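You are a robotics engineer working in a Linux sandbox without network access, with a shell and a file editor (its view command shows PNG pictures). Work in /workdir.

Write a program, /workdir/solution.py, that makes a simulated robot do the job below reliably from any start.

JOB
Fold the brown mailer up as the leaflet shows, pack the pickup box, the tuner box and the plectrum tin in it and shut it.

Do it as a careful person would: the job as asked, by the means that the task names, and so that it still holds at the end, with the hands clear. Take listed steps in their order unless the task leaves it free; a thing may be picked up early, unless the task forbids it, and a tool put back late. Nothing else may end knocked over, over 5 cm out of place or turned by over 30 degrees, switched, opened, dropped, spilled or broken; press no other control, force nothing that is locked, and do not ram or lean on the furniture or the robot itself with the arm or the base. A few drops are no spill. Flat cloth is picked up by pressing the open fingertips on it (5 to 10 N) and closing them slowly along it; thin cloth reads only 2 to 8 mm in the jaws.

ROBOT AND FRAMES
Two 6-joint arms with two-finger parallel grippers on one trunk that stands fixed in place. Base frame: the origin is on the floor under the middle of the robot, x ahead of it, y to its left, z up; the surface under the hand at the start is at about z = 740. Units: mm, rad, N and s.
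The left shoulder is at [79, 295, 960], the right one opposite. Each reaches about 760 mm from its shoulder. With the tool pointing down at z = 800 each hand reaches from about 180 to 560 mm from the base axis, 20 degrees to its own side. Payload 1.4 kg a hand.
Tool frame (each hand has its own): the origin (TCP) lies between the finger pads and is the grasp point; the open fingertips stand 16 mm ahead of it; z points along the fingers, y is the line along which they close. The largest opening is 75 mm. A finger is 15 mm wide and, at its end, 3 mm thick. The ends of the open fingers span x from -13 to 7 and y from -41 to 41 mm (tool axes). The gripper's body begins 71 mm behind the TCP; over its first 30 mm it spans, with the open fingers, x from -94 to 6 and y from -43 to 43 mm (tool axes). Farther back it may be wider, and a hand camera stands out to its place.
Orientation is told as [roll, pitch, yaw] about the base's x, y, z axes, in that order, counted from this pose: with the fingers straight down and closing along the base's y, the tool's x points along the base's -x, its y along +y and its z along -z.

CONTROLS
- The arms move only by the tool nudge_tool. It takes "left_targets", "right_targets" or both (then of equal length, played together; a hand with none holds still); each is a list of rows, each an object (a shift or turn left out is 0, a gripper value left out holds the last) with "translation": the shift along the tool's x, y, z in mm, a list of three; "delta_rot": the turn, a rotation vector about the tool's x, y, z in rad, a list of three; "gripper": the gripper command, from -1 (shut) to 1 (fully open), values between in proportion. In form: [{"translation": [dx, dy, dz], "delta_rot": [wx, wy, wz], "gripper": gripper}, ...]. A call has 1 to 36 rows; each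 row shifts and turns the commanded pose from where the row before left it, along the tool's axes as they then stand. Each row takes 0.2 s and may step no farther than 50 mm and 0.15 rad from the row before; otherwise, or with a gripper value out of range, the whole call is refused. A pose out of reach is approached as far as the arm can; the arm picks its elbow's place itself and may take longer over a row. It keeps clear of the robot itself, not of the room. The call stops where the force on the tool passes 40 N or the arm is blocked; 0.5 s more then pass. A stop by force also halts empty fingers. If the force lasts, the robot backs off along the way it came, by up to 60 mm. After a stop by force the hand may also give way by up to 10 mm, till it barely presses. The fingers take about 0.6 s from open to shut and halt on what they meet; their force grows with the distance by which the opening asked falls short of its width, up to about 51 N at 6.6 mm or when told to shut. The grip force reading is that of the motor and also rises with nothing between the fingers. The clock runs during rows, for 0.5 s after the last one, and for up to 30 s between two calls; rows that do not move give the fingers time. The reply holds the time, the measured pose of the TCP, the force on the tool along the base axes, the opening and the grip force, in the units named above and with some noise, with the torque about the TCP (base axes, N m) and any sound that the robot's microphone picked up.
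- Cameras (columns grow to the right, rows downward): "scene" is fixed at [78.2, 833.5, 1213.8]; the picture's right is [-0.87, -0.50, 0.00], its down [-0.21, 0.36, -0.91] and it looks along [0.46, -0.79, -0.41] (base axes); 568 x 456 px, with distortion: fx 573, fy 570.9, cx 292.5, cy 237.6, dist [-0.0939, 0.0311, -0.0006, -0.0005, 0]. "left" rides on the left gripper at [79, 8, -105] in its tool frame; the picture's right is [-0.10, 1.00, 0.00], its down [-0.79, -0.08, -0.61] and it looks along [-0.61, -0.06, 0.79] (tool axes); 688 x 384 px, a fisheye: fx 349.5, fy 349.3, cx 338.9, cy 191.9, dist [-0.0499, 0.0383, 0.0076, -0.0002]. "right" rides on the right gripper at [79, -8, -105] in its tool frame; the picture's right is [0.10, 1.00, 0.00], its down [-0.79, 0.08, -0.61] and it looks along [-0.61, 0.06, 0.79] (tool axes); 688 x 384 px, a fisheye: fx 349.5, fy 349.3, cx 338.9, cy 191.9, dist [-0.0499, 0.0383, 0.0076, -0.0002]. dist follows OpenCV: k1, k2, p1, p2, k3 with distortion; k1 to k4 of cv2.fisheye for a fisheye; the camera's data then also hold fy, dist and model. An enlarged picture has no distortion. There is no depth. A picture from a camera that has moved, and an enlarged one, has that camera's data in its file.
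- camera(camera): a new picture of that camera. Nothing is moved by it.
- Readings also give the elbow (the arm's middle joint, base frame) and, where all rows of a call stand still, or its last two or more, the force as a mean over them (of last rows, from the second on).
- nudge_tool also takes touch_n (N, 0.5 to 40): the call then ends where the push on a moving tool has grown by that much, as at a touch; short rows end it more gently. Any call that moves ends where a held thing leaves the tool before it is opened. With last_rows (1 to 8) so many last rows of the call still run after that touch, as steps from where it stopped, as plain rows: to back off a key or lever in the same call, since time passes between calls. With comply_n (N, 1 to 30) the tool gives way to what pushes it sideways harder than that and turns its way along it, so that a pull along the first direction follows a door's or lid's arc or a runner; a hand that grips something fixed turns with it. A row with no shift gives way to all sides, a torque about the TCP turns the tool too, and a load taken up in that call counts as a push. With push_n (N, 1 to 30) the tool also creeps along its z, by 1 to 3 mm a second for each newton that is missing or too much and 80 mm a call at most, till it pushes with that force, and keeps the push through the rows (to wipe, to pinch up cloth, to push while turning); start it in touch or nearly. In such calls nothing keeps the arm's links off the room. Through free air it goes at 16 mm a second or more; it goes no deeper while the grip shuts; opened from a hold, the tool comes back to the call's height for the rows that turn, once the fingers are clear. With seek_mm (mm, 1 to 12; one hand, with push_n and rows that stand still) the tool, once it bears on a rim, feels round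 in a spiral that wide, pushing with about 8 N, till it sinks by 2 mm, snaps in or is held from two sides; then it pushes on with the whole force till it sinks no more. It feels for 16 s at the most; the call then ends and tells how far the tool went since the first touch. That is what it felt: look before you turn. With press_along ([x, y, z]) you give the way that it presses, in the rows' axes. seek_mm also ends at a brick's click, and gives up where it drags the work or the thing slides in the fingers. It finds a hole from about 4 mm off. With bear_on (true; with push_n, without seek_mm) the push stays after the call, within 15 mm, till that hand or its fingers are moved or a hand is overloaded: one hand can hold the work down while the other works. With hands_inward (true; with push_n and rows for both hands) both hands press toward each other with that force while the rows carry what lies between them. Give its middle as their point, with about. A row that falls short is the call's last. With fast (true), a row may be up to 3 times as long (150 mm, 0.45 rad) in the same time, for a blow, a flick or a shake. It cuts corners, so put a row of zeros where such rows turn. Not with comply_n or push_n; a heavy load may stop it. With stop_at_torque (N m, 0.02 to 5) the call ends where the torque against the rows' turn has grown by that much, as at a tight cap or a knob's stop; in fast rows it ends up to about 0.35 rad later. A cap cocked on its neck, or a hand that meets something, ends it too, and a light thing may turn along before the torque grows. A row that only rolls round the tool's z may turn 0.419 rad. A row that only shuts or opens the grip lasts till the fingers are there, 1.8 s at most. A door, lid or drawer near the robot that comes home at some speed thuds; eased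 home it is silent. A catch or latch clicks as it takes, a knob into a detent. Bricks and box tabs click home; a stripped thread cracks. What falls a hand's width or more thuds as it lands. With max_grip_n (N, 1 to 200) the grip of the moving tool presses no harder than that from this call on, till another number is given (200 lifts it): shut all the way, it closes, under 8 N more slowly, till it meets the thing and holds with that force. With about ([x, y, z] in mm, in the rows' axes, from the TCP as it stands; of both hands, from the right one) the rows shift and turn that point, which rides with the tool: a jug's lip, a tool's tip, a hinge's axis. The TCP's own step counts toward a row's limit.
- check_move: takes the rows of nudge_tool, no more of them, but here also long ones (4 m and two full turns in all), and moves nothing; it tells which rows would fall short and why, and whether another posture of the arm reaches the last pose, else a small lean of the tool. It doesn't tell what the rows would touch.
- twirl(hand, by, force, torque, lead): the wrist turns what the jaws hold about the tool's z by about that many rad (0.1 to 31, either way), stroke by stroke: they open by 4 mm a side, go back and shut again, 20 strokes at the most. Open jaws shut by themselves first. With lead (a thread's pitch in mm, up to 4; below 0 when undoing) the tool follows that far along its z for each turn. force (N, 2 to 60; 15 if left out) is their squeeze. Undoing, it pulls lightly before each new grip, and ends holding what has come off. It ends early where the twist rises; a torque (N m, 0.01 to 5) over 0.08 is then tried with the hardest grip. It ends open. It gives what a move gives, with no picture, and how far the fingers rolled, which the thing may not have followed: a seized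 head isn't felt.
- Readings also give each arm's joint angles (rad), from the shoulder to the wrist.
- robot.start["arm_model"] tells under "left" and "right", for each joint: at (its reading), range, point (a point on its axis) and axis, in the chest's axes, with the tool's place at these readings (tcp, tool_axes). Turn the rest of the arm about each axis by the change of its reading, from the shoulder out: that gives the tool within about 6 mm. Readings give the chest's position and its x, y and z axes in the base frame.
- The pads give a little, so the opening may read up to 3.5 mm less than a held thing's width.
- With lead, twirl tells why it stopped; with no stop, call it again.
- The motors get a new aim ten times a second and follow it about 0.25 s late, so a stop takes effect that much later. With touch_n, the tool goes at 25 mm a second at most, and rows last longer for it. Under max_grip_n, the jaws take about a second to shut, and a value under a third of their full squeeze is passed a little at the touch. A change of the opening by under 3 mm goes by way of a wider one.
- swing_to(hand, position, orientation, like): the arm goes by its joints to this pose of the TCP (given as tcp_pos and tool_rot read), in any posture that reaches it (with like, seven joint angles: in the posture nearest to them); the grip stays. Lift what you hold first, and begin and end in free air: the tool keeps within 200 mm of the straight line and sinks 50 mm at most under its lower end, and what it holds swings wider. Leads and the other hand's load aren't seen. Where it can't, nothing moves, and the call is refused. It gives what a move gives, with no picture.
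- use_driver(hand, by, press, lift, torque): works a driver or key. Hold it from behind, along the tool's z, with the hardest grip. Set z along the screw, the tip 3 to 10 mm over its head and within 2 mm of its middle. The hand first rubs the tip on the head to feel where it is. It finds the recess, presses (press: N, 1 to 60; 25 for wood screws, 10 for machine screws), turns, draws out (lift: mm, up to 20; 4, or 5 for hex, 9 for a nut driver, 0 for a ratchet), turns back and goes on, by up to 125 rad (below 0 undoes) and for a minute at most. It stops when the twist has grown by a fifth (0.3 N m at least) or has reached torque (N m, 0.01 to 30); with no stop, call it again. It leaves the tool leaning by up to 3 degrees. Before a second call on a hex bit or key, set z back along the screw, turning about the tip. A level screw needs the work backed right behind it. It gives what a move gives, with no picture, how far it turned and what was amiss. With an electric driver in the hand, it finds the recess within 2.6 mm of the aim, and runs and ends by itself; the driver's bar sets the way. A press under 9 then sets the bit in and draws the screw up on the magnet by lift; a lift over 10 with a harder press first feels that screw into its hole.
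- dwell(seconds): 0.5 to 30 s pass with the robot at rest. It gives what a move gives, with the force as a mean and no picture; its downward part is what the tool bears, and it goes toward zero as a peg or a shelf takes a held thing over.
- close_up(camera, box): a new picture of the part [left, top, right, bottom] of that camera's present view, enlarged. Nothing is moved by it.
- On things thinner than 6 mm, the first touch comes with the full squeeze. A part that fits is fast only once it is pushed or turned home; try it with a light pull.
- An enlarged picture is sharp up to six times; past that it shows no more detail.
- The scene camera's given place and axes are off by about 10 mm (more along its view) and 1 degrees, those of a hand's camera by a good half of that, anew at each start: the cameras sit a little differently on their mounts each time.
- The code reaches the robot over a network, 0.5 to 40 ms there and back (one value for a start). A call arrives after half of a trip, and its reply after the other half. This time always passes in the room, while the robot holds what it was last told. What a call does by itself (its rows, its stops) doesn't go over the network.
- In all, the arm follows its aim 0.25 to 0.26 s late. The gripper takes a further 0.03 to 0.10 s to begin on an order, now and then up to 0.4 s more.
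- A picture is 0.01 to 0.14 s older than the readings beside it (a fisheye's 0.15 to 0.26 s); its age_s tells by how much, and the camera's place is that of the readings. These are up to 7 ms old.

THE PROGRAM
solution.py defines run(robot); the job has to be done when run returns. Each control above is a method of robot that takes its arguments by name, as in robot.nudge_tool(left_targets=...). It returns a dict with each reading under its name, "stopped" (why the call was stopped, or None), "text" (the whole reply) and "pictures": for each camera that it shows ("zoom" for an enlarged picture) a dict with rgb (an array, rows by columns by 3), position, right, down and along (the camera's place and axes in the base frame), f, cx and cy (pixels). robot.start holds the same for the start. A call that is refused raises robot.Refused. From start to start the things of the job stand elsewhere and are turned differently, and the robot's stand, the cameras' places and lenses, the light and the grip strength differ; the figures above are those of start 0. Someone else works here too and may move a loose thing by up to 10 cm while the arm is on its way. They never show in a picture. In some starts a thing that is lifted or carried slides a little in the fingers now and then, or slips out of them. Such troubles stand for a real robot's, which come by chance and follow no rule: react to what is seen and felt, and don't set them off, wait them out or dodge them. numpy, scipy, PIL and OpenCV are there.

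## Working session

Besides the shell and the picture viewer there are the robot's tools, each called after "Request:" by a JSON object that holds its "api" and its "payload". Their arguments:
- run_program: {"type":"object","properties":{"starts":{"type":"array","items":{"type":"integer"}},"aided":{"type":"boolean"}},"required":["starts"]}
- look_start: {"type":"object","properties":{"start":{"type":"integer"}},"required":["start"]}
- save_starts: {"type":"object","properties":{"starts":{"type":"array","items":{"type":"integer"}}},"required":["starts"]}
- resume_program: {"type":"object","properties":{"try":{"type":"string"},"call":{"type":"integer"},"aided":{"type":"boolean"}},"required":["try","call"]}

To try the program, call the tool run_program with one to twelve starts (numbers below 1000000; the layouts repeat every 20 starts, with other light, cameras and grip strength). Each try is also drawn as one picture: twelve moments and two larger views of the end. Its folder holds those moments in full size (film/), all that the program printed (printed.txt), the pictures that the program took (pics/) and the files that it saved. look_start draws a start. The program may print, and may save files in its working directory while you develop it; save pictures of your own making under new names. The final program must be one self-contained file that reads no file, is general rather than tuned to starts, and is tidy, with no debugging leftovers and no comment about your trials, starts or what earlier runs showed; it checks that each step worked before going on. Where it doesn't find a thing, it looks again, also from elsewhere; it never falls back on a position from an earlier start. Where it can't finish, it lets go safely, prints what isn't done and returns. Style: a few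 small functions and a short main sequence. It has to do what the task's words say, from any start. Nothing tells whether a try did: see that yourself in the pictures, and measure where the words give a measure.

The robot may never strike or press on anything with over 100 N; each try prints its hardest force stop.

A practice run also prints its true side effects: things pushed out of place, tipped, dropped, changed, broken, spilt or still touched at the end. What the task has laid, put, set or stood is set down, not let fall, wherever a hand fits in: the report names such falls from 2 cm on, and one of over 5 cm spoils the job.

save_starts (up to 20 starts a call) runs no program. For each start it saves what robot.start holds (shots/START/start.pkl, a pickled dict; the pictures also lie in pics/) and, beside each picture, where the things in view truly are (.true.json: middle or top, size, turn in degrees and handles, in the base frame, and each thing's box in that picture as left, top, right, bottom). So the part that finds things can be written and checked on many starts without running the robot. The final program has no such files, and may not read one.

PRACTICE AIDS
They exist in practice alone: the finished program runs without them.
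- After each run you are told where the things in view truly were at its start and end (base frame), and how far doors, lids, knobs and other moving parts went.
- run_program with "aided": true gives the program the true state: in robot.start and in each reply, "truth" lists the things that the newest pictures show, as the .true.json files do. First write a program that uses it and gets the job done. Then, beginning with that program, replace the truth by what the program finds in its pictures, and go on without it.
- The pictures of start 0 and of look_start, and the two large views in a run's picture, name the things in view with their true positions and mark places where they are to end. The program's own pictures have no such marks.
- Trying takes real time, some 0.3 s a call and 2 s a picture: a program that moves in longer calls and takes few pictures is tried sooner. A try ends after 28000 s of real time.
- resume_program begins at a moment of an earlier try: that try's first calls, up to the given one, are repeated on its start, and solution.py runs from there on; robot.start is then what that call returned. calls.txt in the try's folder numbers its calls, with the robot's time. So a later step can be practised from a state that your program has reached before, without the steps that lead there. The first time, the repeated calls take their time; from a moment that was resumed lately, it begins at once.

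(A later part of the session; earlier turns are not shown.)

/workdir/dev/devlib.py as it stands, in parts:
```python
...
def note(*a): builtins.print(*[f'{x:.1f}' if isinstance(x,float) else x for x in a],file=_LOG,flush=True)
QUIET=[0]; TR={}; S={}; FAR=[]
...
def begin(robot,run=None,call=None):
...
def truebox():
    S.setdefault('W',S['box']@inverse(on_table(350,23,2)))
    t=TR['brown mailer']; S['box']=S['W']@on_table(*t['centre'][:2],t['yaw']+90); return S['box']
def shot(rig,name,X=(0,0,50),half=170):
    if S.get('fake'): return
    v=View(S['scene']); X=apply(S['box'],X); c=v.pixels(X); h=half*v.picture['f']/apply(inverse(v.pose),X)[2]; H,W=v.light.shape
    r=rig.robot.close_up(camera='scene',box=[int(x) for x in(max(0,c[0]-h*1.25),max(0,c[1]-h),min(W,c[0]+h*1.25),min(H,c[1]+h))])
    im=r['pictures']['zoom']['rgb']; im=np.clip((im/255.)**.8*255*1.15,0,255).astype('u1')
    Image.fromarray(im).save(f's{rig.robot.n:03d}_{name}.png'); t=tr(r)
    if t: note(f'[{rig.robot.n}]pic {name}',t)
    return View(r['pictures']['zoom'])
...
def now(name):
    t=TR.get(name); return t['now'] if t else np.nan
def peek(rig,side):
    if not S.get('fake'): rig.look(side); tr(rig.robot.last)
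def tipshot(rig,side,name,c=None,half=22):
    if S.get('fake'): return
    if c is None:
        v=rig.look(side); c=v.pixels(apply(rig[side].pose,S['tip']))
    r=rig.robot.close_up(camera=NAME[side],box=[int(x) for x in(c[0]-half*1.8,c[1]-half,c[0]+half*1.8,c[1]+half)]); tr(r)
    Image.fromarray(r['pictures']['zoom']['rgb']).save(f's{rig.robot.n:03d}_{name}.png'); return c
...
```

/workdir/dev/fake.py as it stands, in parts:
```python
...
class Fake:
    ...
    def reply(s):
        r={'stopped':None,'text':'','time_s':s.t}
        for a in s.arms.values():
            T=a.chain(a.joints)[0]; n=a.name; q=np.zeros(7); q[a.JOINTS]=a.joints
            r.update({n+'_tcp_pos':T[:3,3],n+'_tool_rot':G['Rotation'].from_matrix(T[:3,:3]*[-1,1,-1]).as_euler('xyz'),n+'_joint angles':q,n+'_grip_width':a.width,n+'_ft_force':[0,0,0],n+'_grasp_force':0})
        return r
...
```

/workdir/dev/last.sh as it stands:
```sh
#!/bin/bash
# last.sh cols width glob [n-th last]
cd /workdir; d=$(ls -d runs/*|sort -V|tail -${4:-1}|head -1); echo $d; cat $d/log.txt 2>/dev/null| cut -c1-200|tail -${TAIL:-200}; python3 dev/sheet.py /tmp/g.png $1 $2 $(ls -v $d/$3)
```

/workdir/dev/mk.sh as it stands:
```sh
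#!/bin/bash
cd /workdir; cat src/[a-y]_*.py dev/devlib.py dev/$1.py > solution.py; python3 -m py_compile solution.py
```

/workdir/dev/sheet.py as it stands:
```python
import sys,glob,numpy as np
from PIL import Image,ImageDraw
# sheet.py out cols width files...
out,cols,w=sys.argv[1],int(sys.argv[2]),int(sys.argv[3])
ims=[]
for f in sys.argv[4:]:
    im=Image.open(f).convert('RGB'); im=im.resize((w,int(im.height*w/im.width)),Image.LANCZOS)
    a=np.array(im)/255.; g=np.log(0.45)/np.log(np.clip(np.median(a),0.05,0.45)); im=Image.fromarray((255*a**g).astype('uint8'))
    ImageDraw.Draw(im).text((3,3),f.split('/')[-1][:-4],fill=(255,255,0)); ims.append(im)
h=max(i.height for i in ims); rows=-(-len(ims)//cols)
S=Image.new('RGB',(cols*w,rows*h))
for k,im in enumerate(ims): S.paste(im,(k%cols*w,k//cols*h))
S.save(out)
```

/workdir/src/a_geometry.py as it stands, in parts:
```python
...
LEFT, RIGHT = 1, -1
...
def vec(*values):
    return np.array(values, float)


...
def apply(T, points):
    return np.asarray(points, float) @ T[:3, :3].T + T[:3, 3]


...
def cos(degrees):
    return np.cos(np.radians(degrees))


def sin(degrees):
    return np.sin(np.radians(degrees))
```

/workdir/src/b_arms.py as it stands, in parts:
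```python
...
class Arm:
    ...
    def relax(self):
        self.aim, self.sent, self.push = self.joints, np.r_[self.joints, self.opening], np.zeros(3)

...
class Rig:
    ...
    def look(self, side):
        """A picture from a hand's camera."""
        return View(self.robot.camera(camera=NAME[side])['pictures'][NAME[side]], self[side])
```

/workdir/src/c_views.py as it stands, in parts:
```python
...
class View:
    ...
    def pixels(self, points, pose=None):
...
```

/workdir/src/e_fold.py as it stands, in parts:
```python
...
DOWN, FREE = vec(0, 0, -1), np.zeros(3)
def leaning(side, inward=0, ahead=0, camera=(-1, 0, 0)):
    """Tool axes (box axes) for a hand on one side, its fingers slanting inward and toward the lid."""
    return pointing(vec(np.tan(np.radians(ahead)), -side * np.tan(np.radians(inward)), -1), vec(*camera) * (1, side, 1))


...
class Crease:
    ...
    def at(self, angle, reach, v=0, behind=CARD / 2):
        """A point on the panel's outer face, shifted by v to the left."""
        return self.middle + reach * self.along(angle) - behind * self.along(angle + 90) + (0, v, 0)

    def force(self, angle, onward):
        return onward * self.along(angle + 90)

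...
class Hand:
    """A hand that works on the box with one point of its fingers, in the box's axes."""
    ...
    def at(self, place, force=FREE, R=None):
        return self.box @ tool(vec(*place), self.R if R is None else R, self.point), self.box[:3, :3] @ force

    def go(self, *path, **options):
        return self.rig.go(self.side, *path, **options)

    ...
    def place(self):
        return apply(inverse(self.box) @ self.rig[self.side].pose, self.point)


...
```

Request:
{"api": "resume_program", "payload": {"try": "046_start4", "call": 71, "aided": true}}

```text
start 4: the program ran to its end; ended at 466 s after 104 calls; force stops 0; side effects: parts mailer is still touched; picture: runs/049_start4/film.png
truly, at the start (base frame, mm): brown mailer middle [350.0, 23.0, 741.0], turned -88.0 degrees; pickup box middle [485.0, 279.0, 749.0], turned 94.0 degrees; brown mailer inside top [354.0, 23.0, 743.0], turned -88.0 degrees; tuner box middle [460.0, -209.0, 748.0], turned -97.0 degrees; plectrum tin middle [578.0, -170.0, 748.0], turned 2.0 degrees; brown mailer right inner wall middle [355.0, -173.0, 741.0], turned to -0.0 degrees (shut 90.0, open 0.0); brown mailer right wall top middle [354.0, -137.0, 741.0], turned to -0.0 degrees (shut 90.0, open 0.0); brown mailer right outer wall middle [353.0, -99.0, 741.0], turned to -0.0 degrees (shut 90.0, open 0.0); red plug middle [383.0, -325.0, 747.0], turned -90.0 degrees; brown mailer right front ear middle [269.0, -87.0, 741.0], turned to -0.0 degrees (shut 90.0, open 0.0); brown mailer right back ear middle [437.0, -82.0, 741.0], turned to 0.0 degrees (shut 90.0, open 0.0); brown mailer left front ear middle [263.0, 128.0, 741.0], turned to -0.0 degrees (shut 90.0, open 0.0); red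 patch lead middle [284.0, -355.0, 743.0]; brown mailer front wall middle [265.0, 21.0, 741.0], turned to 0.0 degrees (shut 90.0, open 0.0); red plug middle [383.0, -385.0, 747.0], turned -90.0 degrees; brown mailer left outer wall middle [346.0, 146.0, 741.0], turned to -0.0 degrees (shut 90.0, open 0.0)
truly, at the end (base frame, mm): brown mailer middle [384.0, 52.0, 741.0], turned -88.0 degrees; pickup box middle [485.0, 279.0, 749.0], turned 94.0 degrees; brown mailer inside top [388.0, 52.0, 743.0], turned -88.0 degrees; tuner box middle [460.0, -209.0, 748.0], turned -97.0 degrees; plectrum tin middle [578.0, -170.0, 748.0], turned 2.0 degrees; brown mailer left front ear middle [347.0, 135.0, 777.0], turned to 91.4 degrees (shut 90.0, open 0.0); brown mailer left back ear middle [424.0, 140.0, 780.0], turned to 86.5 degrees (shut 90.0, open 0.0); brown mailer right inner wall middle [387.0, -48.0, 814.0], turned to 61.5 degrees (shut 90.0, open 0.0); brown mailer back wall middle [449.0, 54.0, 773.0], turned to 66.5 degrees (shut 90.0, open 0.0); brown mailer front wall middle [327.0, 50.0, 775.0], turned to 81.5 degrees (shut 90.0, open 0.0); brown mailer left outer wall middle [379.0, 174.0, 742.0], turned to 0.3 degrees (shut 90.0, open 0.0); brown mailer right front ear middle [353.0, -35.0, 777.0], turned to 87.9 degrees (shut 90.0, open 0.0); brown mailer right wall top middle [389.0, -79.0, 798.0], turned to 44.5 degrees (shut 90.0, open 0.0); brown mailer right outer wall middle [388.0, -58.0, 768.0], turned to 50.6 degrees (shut 90.0, open 0.0); brown mailer left wall top middle [378.0, 212.0, 742.0], turned to -0.1 degrees (shut 90.0, open 0.0); brown mailer right back ear middle [431.0, -34.0, 780.0], turned to 81.6 degrees (shut 90.0, open 0.0)
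truly, parts that move: brown mailer right inner wall turns from 90 (shut) to 0 (open) degrees: -0 at the start, -3.5 to 112.3 on the way, 61.5 at the end; brown mailer right wall top turns from 90 (shut) to 0 (open) degrees: -0 at the start, -15.7 to 82.2 on the way, 44.5 at the end; brown mailer right outer wall turns from 90 (shut) to 0 (open) degrees: -0 at the start, -0 to 91.6 on the way, 50.6 at the end; brown mailer right front ear turns from 90 (shut) to 0 (open) degrees: -0 at the start, -4.2 to 158.4 on the way, 87.9 at the end; brown mailer right back ear turns from 90 (shut) to 0 (open) degrees: 0 at the start, -7.9 to 136.9 on the way, 81.6 at the end; brown mailer left front ear turns from 90 (shut) to 0 (open) degrees: -0 at the start, -4.2 to 153.2 on the way, 91.4 at the end; brown mailer front wall turns from 90 (shut) to 0 (open) degrees: 0 at the start, 0 to 136.9 on the way, 81.5 at the end; brown mailer left outer wall turns from 90 (shut) to 0 (open) degrees: -0 at the start, -0 to 0.8 on the way, 0.3 at the end
```

```bash
cd /workdir; rm -f /tmp/g.png; dev/last.sh 4 360 's[0-9]*.png'
```

```text
runs/049_start4
resumed 71
[72] l:29,6,17 e0,1,2 F-1,1,1 w0 bm@381,53,744,1,3 bw=72 l=0
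[73]hold l:24,9,3 e-5,3,-1 F1,1,24 w0 bm@381,53,741,1,0 bw=68
[76]a45 r:-73,-21,50 e-2,6,1 F-5,0,-1 w46 fw=47
[77]front r:-6,-68,41 e-6,-1,1 F-4,-0,4 w24 rfe=-3 fw=136 lfe=-3
[79]off r:-62,-68,114 e0,-1,-1 F0,0,-1 w31 bm@382,52,741,1,0 fw=81 rfe=-1 lfe=-1
[84]hold r:-7,-36,0 e-7,-5,-3 F1,2,18 w56 
[87]e10 l:-55,119,35 e-1,1,1 F-3,-1,2 w0 lfe=13 fw=84
[88]e40 l:-40,113,36 e-5,-0,1 F-3,-0,-0 w0 lfe=37 fw=86
[89]e70 l:-29,101,37 e-4,1,1 F-2,2,0 w0 lfe=69
[90]e100 l:-28,83,40 e-2,-0,-0 F-0,2,1 w0 lfe=103 fw=78
[91]e125 l:-41,70,42 e-6,1,0 F1,1,0 w0 lfe=128 fw=66
[92]e142 l:-58,62,39 e-13,1,-1 F2,0,-0 w0 lfe=152 fw=57
[94]off l:-39,169,69 e-1,1,-1 F-1,-1,-1 w0 fw=65 lfe=92
[97]e10 l:54,118,36 e1,0,3 F2,0,2 w0 lbe=13 bw=81
[98]e40 l:41,113,38 e5,1,3 F3,1,-0 w0 lbe=33
[99]e70 l:27,101,38 e2,1,2 F3,3,-1 w0 lbe=70
[100]e100 l:24,82,40 e-2,-1,0 F-0,2,-1 w0 lbe=105 bw=77
[101]e125 l:41,68,47 e6,-1,5 F-4,1,1 w0 lbe=129 bw=63 l=-2
[102]e142 l:53,61,44 e8,-0,4 F-3,1,2 w0 lbe=144 bw=55
[104]off l:38,168,70 e-0,-0,-1 F2,-1,-0 w0 bw=63 lbe=87
[110]hold l:-1,34,5 e-1,2,1 F-0,1,22 w56 
[113]e10 r:-50,-118,37 e3,0,4 F-2,0,-0 w0 rfe=11 fw=88
[114]e40 r:-39,-114,36 e-3,-1,1 F-3,-1,0 w0 rfe=31
[115]e70 r:-29,-101,37 e-4,-1,1 F-1,-2,0 w0 rfe=68
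[116]e100 r:-27,-82,41 e-2,1,1 F-2,-2,0 w0 rfe=106 fw=76
[117]e125 r:-40,-67,42 e-4,2,0 F2,-1,-1 w0 bm@382,52,741,2,0 rfe=133 fw=66
[118]e142 r:-59,-58,40 e-14,3,-0 F1,1,-1 w0 rfe=158 fw=57
[120]off r:-41,-168,69 e-2,0,-1 F1,0,-3 w0 fw=66 rfe=95
[121] r:85,-115,37 e2,3,6 F-4,-1,2 w0 rbe=-6
[123]e10 r:56,-116,38 e3,2,4 F4,1,-1 w0 rbe=16 bw=79
[124]e40 r:43,-111,39 e7,1,4 F3,-1,-0 w0 rbe=38
[125]e70 r:24,-100,37 e-1,0,1 F4,-1,-2 w0 rbe=74
[126]e100 r:24,-84,40 e-1,-1,-0 F-1,-2,0 w0 rbe=100 bw=76 rlw=31
[127]e125 r:38,-72,43 e3,-3,1 F-1,-3,1 w0 rbe=121 bw=63 rlw=51
[128]e142 r:52,-66,42 e7,-5,1 F2,-3,-1 w0 rbe=137 rlw=60 bw=54
[130]off r:36,-166,69 e-3,2,-2 F0,-0,-1 w0 bw=69 rlw=33 rbe=82
[136]hold l:4,38,3 e-4,7,-1 F-1,1,22 w0 
[138]back r:55,-67,58 e0,-1,0 F3,-2,0 w0 bw=93
[139]off r:79,-191,98 e-1,-1,-3 F4,0,-2 w0 bw=85
[142]front r:-58,-63,45 e-4,-1,-1 F-3,-1,1 w0 fw=92
[143]off r:-88,-151,82 e0,-1,-0 F0,2,-1 w0 fw=82
[149]in r:-28,-218,11 e-0,3,2 F1,-7,1 w25 
[150]pried r:-30,-163,98 e-2,10,6 F1,0,-1 w25 riw=2 rwt=12
[151]let r:-27,-224,17 e1,3,3 F0,-0,-1 w25 
[152] r:-27,-183,59 e1,-3,-2 F1,-0,-1 w25 riw=8 rwt=24 row=13
[153]pinch r:-27,-189,54 e-1,-1,-0 F-1,-0,-0 w2 bm@382,53,741,2,0 row=14
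[154]carried r:-25,-126,109 e1,-5,-0 F-4,-2,-1 w2 bm@383,52,741,2,0 bw=81 rlw=38 row=57
[155]released r:-25,-124,152 e1,-3,-1 F1,1,-0 w30 rlw=33
[156]under r:-25,-187,27 e1,-2,2 F1,-1,1 w0 riw=4 rwt=15 row=21
[157]s60 r:-24,-121,53 e2,0,2 F2,-2,-2 w0 row=60
[158]s90 r:-25,-95,61 e1,-3,-1 F0,-3,-2 w0 rwt=-16 riw=-4 row=86 bw=74 rbe=88 rlw=52
[160]r0 r:-11,-95,108 e-5,-5,-9 F-1,-0,-3 w0 bm@383,53,741,2,0 riw=4 rwt=5 bw=67 rlw=35
[161]r30 r:-3,-78,113 e1,1,4 F2,-1,0 w30 riw=11 rwt=19 row=91 rbe=92
[162]r60 r:-3,-69,100 e1,6,4 F-2,-2,2 w60 riw=16 rwt=43 rfe=100 rbe=94
[164]r90 r:-3,-70,76 e2,1,1 F0,0,1 w68 rwt=74 rfe=95 row=89 rbe=89
[165]r110 r:-4,-69,63 e1,-0,5 F1,1,4 w62 rwt=78 riw=29 rfe=98 row=87
[166]r130 r:-4,-69,47 e0,-0,4 F-2,-2,2 w47 riw=52 rfe=89
[168]r150 r:-2,-77,35 e2,-4,4 F0,2,2 w34 riw=69 row=89 rwt=82
[169]r165 r:-2,-81,29 e3,-2,4 F0,1,1 w22 riw=84
   [170] left the tool
[171]r178 r:-1,-83,28 e3,3,6 F1,-0,-1 w16 bm@384,52,741,2,0 riw=99 rwt=74
[172]squeeze r:-2,-86,28 e3,1,6 F0,-1,3 w8 riw=112 rwt=68
[174]off r:-45,-89,106 e0,-4,-3 F2,1,-2 w30 riw=62 rwt=44 row=51 rbe=82
```

View /tmp/g.png

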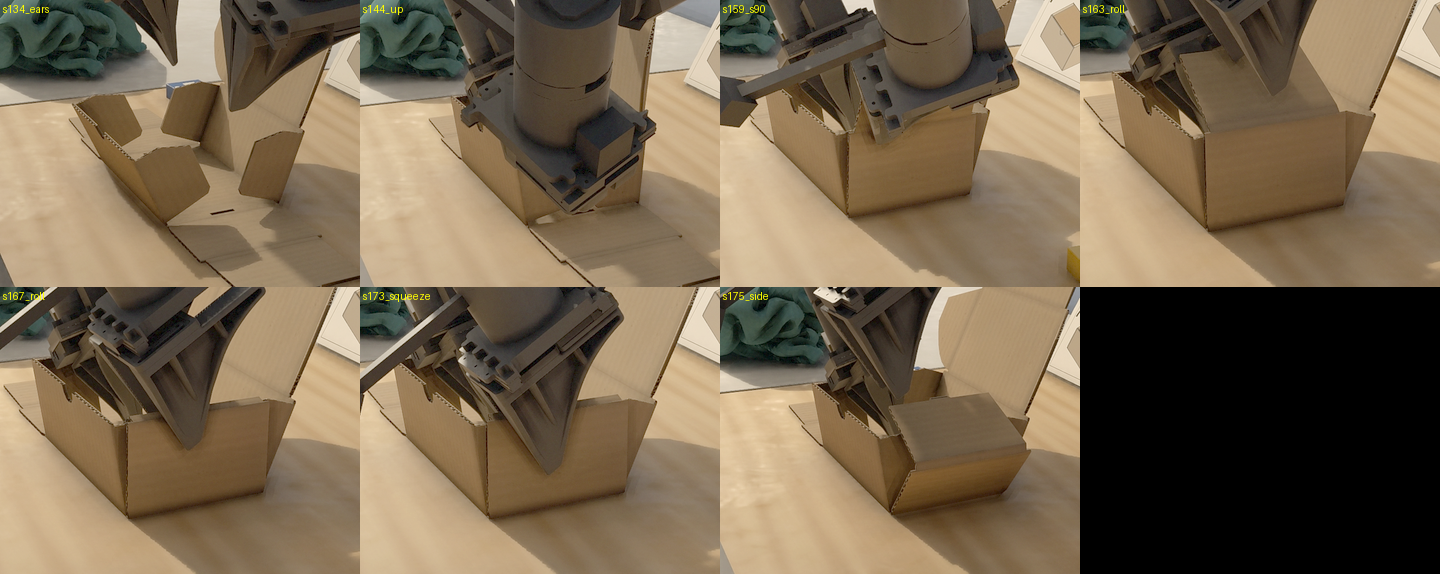

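```bash
cd /workdir && cat > dev/e19.py <<'E'
@guarded
def run(robot):
    rig=begin(robot,'043_start4',160); B=truebox(); s=RIGHT
    h=Hand(rig,s,B,leaning(s,0,28))
    def foot(n):
        v=rig.look(LEFT); c=v.pixels(apply(B,(0,s*80,10)))
        tipshot(rig,LEFT,n,c,45)
    foot('a')
    p=h.place; h.go(h.at(p+(0,0,15)),step=8,tag='up')
    for n,f in ((5,14),(10,24)):
        h.go(0,max_grip_n=n,tag=f'sq{n}'); note(rig.reply['right_grasp_force']); foot('sq')
        for k in (.5,1): h.go(h.at(h.place+(0,0,-3),f*k*DOWN),step=3,tag=f'down{f*k}'); note(rig.reply['right_grasp_force'])
        foot('down')
        h.go(h.at(h.place),tag='free')
    h.go(20,tag='open')
    foot('open')
    h.go(40,h.at((-45, s * 85, 110)), step=20, tag='off')
    shot(rig,'side',(0,0,50),130)
E
dev/mk.sh e19
```

```text
(no output)
```

Request:
{"api": "resume_program", "payload": {"try": "043_start4", "call": 160, "aided": true}}

```text
start 4: the program ran to its end; ended at 267 s after 24 calls; force stops 0; side effects: none; picture: runs/050_start4/film.png
truly, at the start (base frame, mm): brown mailer middle [350.0, 23.0, 741.0], turned -88.0 degrees; pickup box middle [485.0, 279.0, 749.0], turned 94.0 degrees; brown mailer inside top [354.0, 23.0, 743.0], turned -88.0 degrees; tuner box middle [460.0, -209.0, 748.0], turned -97.0 degrees; plectrum tin middle [578.0, -170.0, 748.0], turned 2.0 degrees; brown mailer right inner wall middle [355.0, -173.0, 741.0], turned to -0.0 degrees (shut 90.0, open 0.0); brown mailer right wall top middle [354.0, -137.0, 741.0], turned to -0.0 degrees (shut 90.0, open 0.0); brown mailer right outer wall middle [353.0, -99.0, 741.0], turned to -0.0 degrees (shut 90.0, open 0.0); red plug middle [383.0, -325.0, 747.0], turned -90.0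 degrees; brown mailer right front ear middle [269.0, -87.0, 741.0], turned to -0.0 degrees (shut 90.0, open 0.0); brown mailer right back ear middle [437.0, -82.0, 741.0], turned to 0.0 degrees (shut 90.0, open 0.0); brown mailer left front ear middle [263.0, 128.0, 741.0], turned to -0.0 degrees (shut 90.0, open 0.0); red patch lead middle [284.0, -355.0, 743.0]; brown mailer front wall middle [265.0, 21.0, 741.0], turned to 0.0 degrees (shut 90.0, open 0.0); red plug middle [383.0, -385.0, 747.0], turned -90.0 degrees; brown mailer left outer wall middle [346.0, 146.0, 741.0], turned to -0.0 degrees (shut 90.0, open 0.0)
truly, at the end (base frame, mm): brown mailer middle [378.0, 38.0, 741.0], turned -85.0 degrees; pickup box middle [485.0, 279.0, 749.0], turned 94.0 degrees; brown mailer inside top [382.0, 38.0, 743.0], turned -85.0 degrees; tuner box middle [460.0, -209.0, 748.0], turned -98.0 degrees; plectrum tin middle [578.0, -170.0, 748.0], turned 2.0 degrees; brown mailer front wall middle [309.0, 32.0, 770.0], turned to 59.2 degrees (shut 90.0, open 0.0); brown mailer left front ear middle [300.0, 139.0, 769.0], turned to -1.2 degrees (shut 90.0, open 0.0); brown mailer left outer wall middle [367.0, 160.0, 742.0], turned to 0.5 degrees (shut 90.0, open 0.0); brown mailer right inner wall middle [386.0, -63.0, 813.0], turned to 67.2 degrees (shut 90.0, open 0.0); brown mailer back wall middle [445.0, 43.0, 772.0], turned to 62.6 degrees (shut 90.0, open 0.0); brown mailer right front ear middle [336.0, -57.0, 781.0], turned to 75.2 degrees (shut 90.0, open 0.0); brown mailer left back ear middle [435.0, 151.0, 770.0], turned to -0.8 degrees (shut 90.0, open 0.0); brown mailer right wall top middle [389.0, -93.0, 798.0], turned to 39.8 degrees (shut 90.0,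 open 0.0); brown mailer left wall top middle [364.0, 197.0, 742.0], turned to 0.1 degrees (shut 90.0, open 0.0); brown mailer right outer wall middle [387.0, -72.0, 768.0], turned to 50.5 degrees (shut 90.0, open 0.0); brown mailer right back ear middle [432.0, -50.0, 780.0], turned to 71.5 degrees (shut 90.0, open 0.0)
truly, parts that move: brown mailer right inner wall turns from 90 (shut) to 0 (open) degrees: -0 at the start, -0 to 114.9 on the way, 67.2 at the end; brown mailer right wall top turns from 90 (shut) to 0 (open) degrees: -0 at the start, -0 to 67.5 on the way, 39.8 at the end; brown mailer right outer wall turns from 90 (shut) to 0 (open) degrees: -0 at the start, -0 to 90 on the way, 50.5 at the end; brown mailer right front ear turns from 90 (shut) to 0 (open) degrees: -0 at the start, -0 to 89.8 on the way, 75.2 at the end; brown mailer right back ear turns from 90 (shut) to 0 (open) degrees: 0 at the start, 0 to 89.5 on the way, 71.5 at the end; brown mailer left front ear turns from 90 (shut) to 0 (open) degrees: -0 at the start, -1.3 to -0 on the way, -1.2 at the end; brown mailer front wall turns from 90 (shut) to 0 (open) degrees: 0 at the start, 0 to 59.2 on the way, 59.2 at the end; brown mailer left outer wall turns from 90 (shut) to 0 (open) degrees: -0 at the start, -0 to 1.8 on the way, 0.5 at the end
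```

```bash
cd /workdir; rm -f /tmp/g.png; dev/last.sh 3 480 's[0-9]*.png'
```

```text
runs/050_start4
resumed 160
[163]up r:-10,-85,37 e-4,-1,-9 F1,-1,-5 w12 bm@386,45,744,1,1
[164]sq5 r:-10,-87,38 e-4,-2,-9 F1,0,-3 w9 bm@386,45,744,1,2 riw=114 rwt=66
4.3
[167]down7.0 r:-16,-89,30 e-6,-2,-5 F-1,-1,4 w9 bm@381,43,741,2,0 fw=59
3.8
[168]down14 r:-32,-97,10 e-15,-8,-16 F1,0,6 w9 bm@372,36,741,2,0
4.2
[171]free r:-29,-96,11 e3,1,1 F2,2,0 w9 bm@372,36,742,2,0
[172]sq10 r:-29,-96,11 e4,0,1 F0,-0,1 w8 
34.5
[175]down12.0 r:-30,-97,8 e-1,-0,1 F-1,0,13 w8 bm@372,36,741,2,0 riw=113 rwt=67
34.9
[176]down24 r:-33,-97,7 e-3,-0,2 F-0,0,16 w8 bm@372,36,742,2,0
   STOP None ["right hand out of reach, approached as far as the arm can: row 5 (row 5: the arm would meet the robot's body; short by 6.0 mm and 0.017 rad)"]
35.0
[179]free r:-26,-94,15 e6,3,8 F-0,-1,-3 w8 bm@374,38,744,2,2
[180]open r:-18,-88,24 e14,8,16 F-1,-3,-1 w20 bm@378,40,744,5,2 riw=106 rwt=62
[183]off r:-35,-79,128 e9,5,17 F0,-0,-0 w40 bm@378,38,741,5,0 riw=67 rfe=75 rwt=40 row=50 rbe=72
```

View /tmp/g.png

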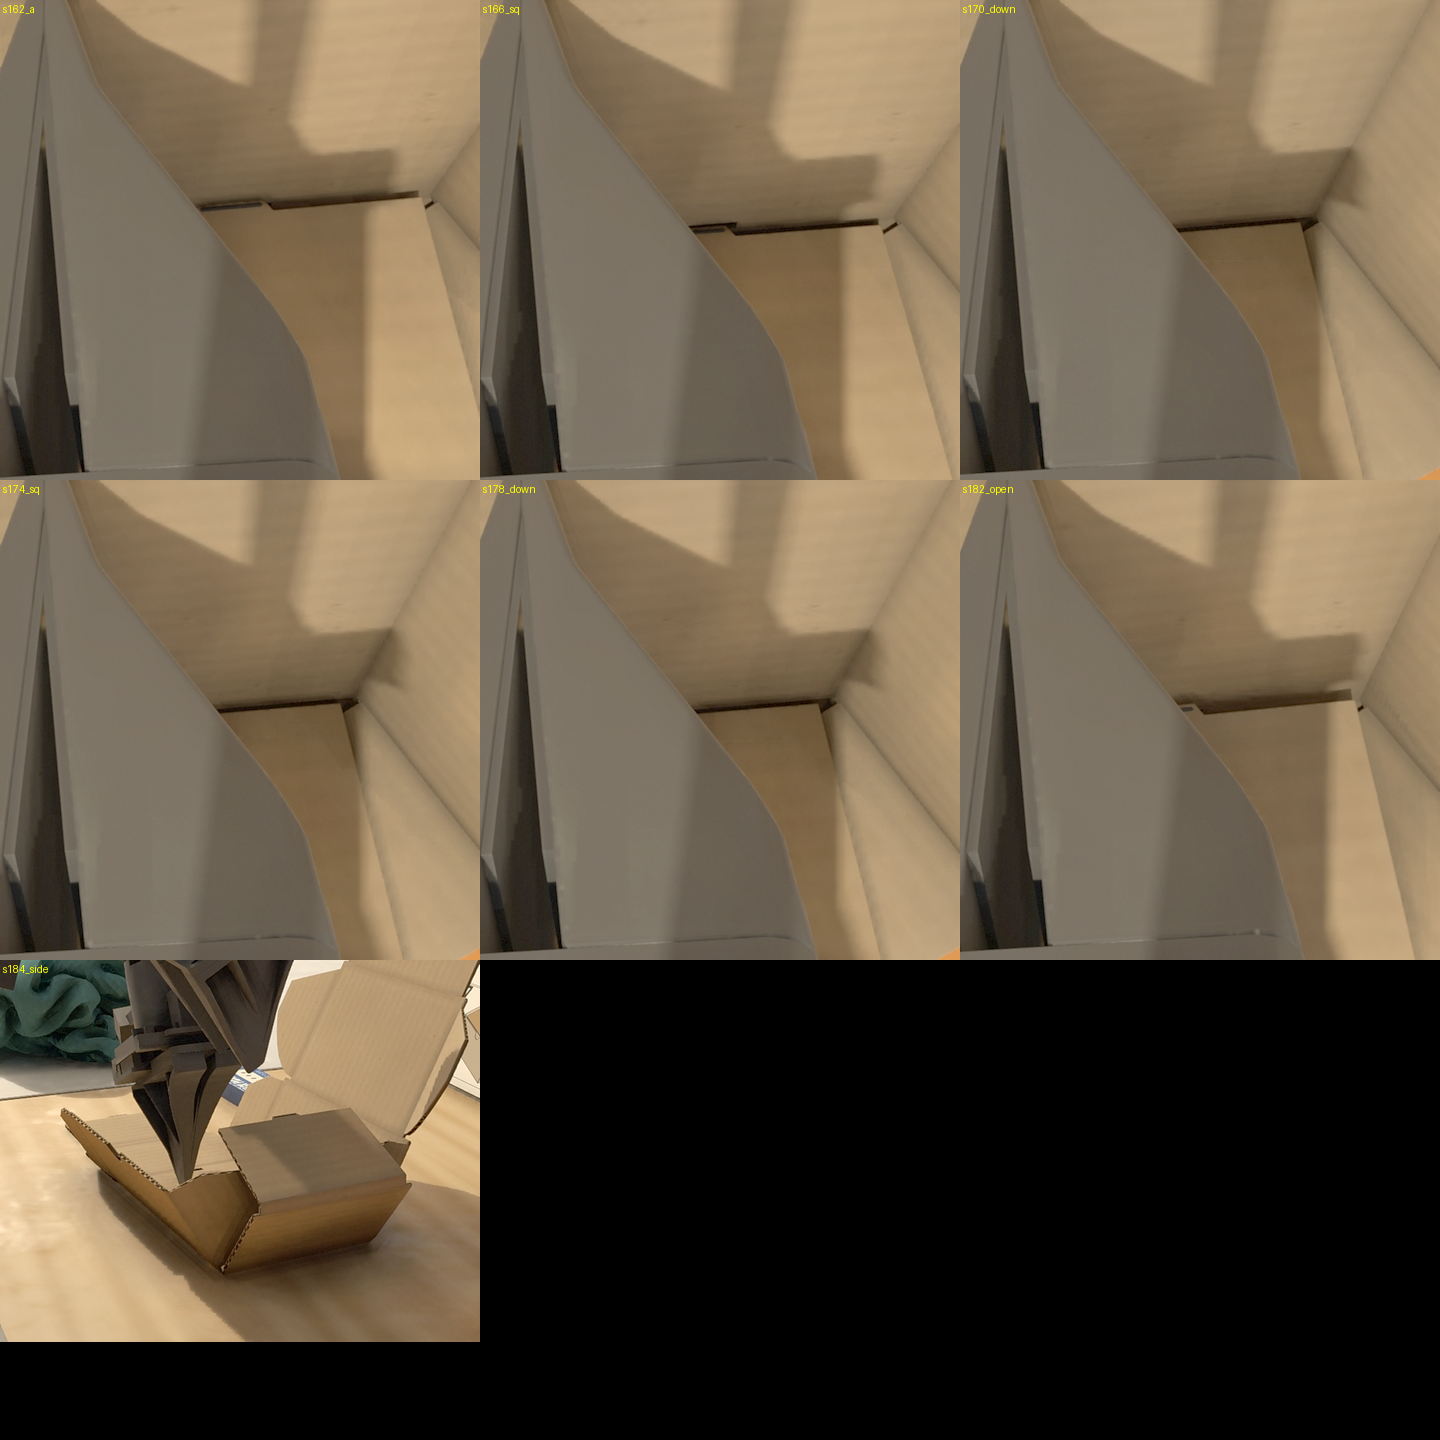

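```bash
cd /workdir && cat > dev/e19.py <<'E'
@guarded
def run(robot):
    rig=begin(robot,'043_start4',160); B=truebox(); s=RIGHT
    rig[LEFT].relax(); rig.go(LEFT,20*DOWN,step=10,tag='H')
    h=Hand(rig,s,B,leaning(s,0,28)); QUIET[0]=1
    def ang(t):
        peek(rig,LEFT); r=rig.reply; a=[now('right '+k) for k in('outer wall','wall top','inner wall')]
        tab=88+68*cos(a[0])+7*cos(a[0]+a[1])+69*cos(sum(a)),1.5+68*sin(a[0])+7*sin(a[0]+a[1])+69*sin(sum(a))
        note(t,vec(*a),'tab',vec(*tab),'N',r['right_grasp_force'],'w',rig[s].width,'tip',h.place.round(),'F',rig[s].force.round(),now('front wall'),now('back wall'))
    p=h.place; ang('start')
    h.go(7.5,rest=2); ang('sq7.5')
    for f in (8,16,24): h.go(f*DOWN,step=3); ang(f'down{f}')
    h.go(FREE,14,h.at(p+(0,0,12)),step=8); ang('open')
    h.go(6,rest=2); ang('sq6')
    p=h.place
    for a in (-8,-16,-24,0,8,16):
        h.go(h.at(p,6*DOWN,leaning(s,a,28)),step=4); ang(f'lean{a}')
    h.go(h.at(p),20); ang('open')
    h.go(40,h.at((-45, s * 85, 110)), step=20); ang('off')
E
dev/mk.sh e19
```

```text
(no output)
```

Request:
{"api": "resume_program", "payload": {"try": "043_start4", "call": 160, "aided": true}}

```text
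start 4: the program ran to its end; ended at 272 s after 30 calls; force stops 0; side effects: parts mailer is still touched; picture: runs/051_start4/film.png
truly, at the start (base frame, mm): brown mailer middle [350.0, 23.0, 741.0], turned -88.0 degrees; pickup box middle [485.0, 279.0, 749.0], turned 94.0 degrees; brown mailer inside top [354.0, 23.0, 743.0], turned -88.0 degrees; tuner box middle [460.0, -209.0, 748.0], turned -97.0 degrees; plectrum tin middle [578.0, -170.0, 748.0], turned 2.0 degrees; brown mailer right inner wall middle [355.0, -173.0, 741.0], turned to -0.0 degrees (shut 90.0, open 0.0); brown mailer right wall top middle [354.0, -137.0, 741.0], turned to -0.0 degrees (shut 90.0, open 0.0); brown mailer right outer wall middle [353.0, -99.0, 741.0], turned to -0.0 degrees (shut 90.0, open 0.0); red plug middle [383.0, -325.0, 747.0], turned -90.0 degrees; brown mailer right front ear middle [269.0, -87.0, 741.0], turned to -0.0 degrees (shut 90.0, open 0.0); brown mailer right back ear middle [437.0, -82.0, 741.0], turned to 0.0 degrees (shut 90.0, open 0.0); brown mailer left front ear middle [263.0, 128.0, 741.0], turned to -0.0 degrees (shut 90.0, open 0.0); red patch lead middle [284.0, -355.0, 743.0]; brown mailer front wall middle [265.0, 21.0, 741.0], turned to 0.0 degrees (shut 90.0, open 0.0); red plug middle [383.0, -385.0, 747.0], turned -90.0 degrees; brown mailer left outer wall middle [346.0, 146.0, 741.0], turned to -0.0 degrees (shut 90.0, open 0.0)
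truly, at the end (base frame, mm): brown mailer middle [387.0, 42.0, 741.0], turned -88.0 degrees; brown mailer inside top [391.0, 42.0, 743.0], turned -88.0 degrees; tuner box middle [460.0, -209.0, 748.0], turned -98.0 degrees; plectrum tin middle [578.0, -170.0, 748.0], turned 2.0 degrees; brown mailer front wall middle [318.0, 39.0, 770.0], turned to 59.3 degrees (shut 90.0, open 0.0); brown mailer left front ear middle [314.0, 146.0, 769.0], turned to -1.2 degrees (shut 90.0, open 0.0); brown mailer right inner wall middle [391.0, -57.0, 810.0], turned to 74.9 degrees (shut 90.0, open 0.0); brown mailer right front ear middle [342.0, -51.0, 781.0], turned to 75.1 degrees (shut 90.0, open 0.0); brown mailer right wall top middle [393.0, -89.0, 798.0], turned to 39.5 degrees (shut 90.0, open 0.0); brown mailer left outer wall middle [382.0, 164.0, 742.0], turned to 0.2 degrees (shut 90.0, open 0.0); brown mailer back wall middle [454.0, 45.0, 772.0], turned to 62.9 degrees (shut 90.0, open 0.0); brown mailer right outer wall middle [392.0, -68.0, 768.0], turned to 51.1 degrees (shut 90.0, open 0.0); brown mailer left back ear middle [449.0, 152.0, 770.0], turned to -0.8 degrees (shut 90.0, open 0.0); brown mailer left wall top middle [380.0, 201.0, 742.0], turned to -0.1 degrees (shut 90.0, open 0.0); brown mailer right back ear middle [438.0, -48.0, 780.0], turned to 71.4 degrees (shut 90.0, open 0.0); brown mailer right lid wing middle [486.0, -53.0, 851.0], turned to 28.1 degrees (shut 90.0, open 0.0)
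truly, parts that move: brown mailer right inner wall turns from 90 (shut) to 0 (open) degrees: -0 at the start, -0 to 128.7 on the way, 74.9 at the end; brown mailer right wall top turns from 90 (shut) to 0 (open) degrees: -0 at the start, -0 to 67.6 on the way, 39.5 at the end; brown mailer right outer wall turns from 90 (shut) to 0 (open) degrees: -0 at the start, -0 to 90.5 on the way, 51.1 at the end; brown mailer right front ear turns from 90 (shut) to 0 (open) degrees: -0 at the start, -0 to 90.3 on the way, 75.1 at the end; brown mailer right back ear turns from 90 (shut) to 0 (open) degrees: 0 at the start, 0 to 90.3 on the way, 71.4 at the end; brown mailer left front ear turns from 90 (shut) to 0 (open) degrees: -0 at the start, -1.3 to -0 on the way, -1.2 at the end; brown mailer front wall turns from 90 (shut) to 0 (open) degrees: 0 at the start, 0 to 59.3 on the way, 59.3 at the end; brown mailer left outer wall turns from 90 (shut) to 0 (open) degrees: -0 at the start, -0 to 0.3 on the way, 0.2 at the end
```

```bash
cd /workdir && cat $(ls -d runs/*|sort -V|tail -1)/log.txt | cut -c1-170
```

```text
resumed 160
[161]H l:-36,32,5 e-2,5,-4 F1,0,21 w0 bm@389,47,741,2,0
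start [ 89.7  67.  108.5] tab [76.2  3.5] N 3.0 w 12.5 tip [ -6. -84.  31.] F [ 1. -0. -0.] 57.9 62.9
sq7.5 [ 89.9  66.6 113.3] tab [81.5  3.3] N 23.7 w 8.5 tip [ -6. -86.  31.] F [-0. -1.  1.] 58.3 62.9
down8 [ 89.9  66.5 113.5] tab [81.6  3.3] N 23.1 w 8.5 tip [ -7. -86.  30.] F [-0. -0.  7.] 58.8 62.9
down16 [ 89.9  66.4 113.6] tab [81.6  3.3] N 23.7 w 8.5 tip [-10. -86.  28.] F [ 1.  1. 15.] 59.0 62.9
down24 [ 90.   66.7 113.2] tab [81.5  3.3] N 23.7 w 8.8 tip [-14. -87.  25.] F [-1. -1. 21.] 59.0 62.9
open [ 89.5  62.3 110.4] tab [73.1  4.4] N 1.6 w 14.0 tip [ -7. -85.  39.] F [-2. -2. -1.] 59.1 62.9
sq6 [ 90.3  65.7 114.1] tab [81.4  3.3] N 28.3 w 8.9 tip [ -7. -87.  39.] F [-0. -1. -0.] 59.1 62.9
lean-8 [ 90.5  67.2 112.8] tab [81.5  3.2] N 34.8 w 9.7 tip [ -9. -86.  37.] F [-4. -7.  3.] 59.2 63.0
lean-16 [ 90.5  67.6 112.3] tab [81.4  3.1] N 38.7 w 10.3 tip [ -9. -85.  38.] F [-2. -8.  3.] 59.2 63.0
lean-24 [ 90.5  67.6 112.3] tab [81.4  3.1] N 38.9 w 10.3 tip [ -9. -85.  38.] F [-1. -7.  3.] 59.2 63.0
lean0 [ 89.9  52.9 120.2] tab [74.1  5.2] N 54.0 w 12.8 tip [ -9. -85.  40.] F [2. 9. 5.] 59.2 62.9
lean8 [ 89.9  41.  124.5] tab [66.1  8. ] N 57.9 w 16.8 tip [ -9. -85.  40.] F [ 2. 10.  4.] 59.2 62.9
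lean16 [ 89.9  29.8 128.7] tab [59.2 11.4] N 57.7 w 20.0 tip [ -8. -85.  41.] F [ 0.  9. 10.] 59.2 62.9
open [ 89.1  46.1 114.6] tab [60.3  9.7] N 1.1 w 20.6 tip [-10. -90.  44.] F [-1.  2.  0.] 59.3 62.9
off [51.1 39.5 74.9] tab [63.8 78.7] N 0.0 w 40.2 tip [ -52. -109.  108.] F [ 0. -0.  2.] 59.3 62.9
```

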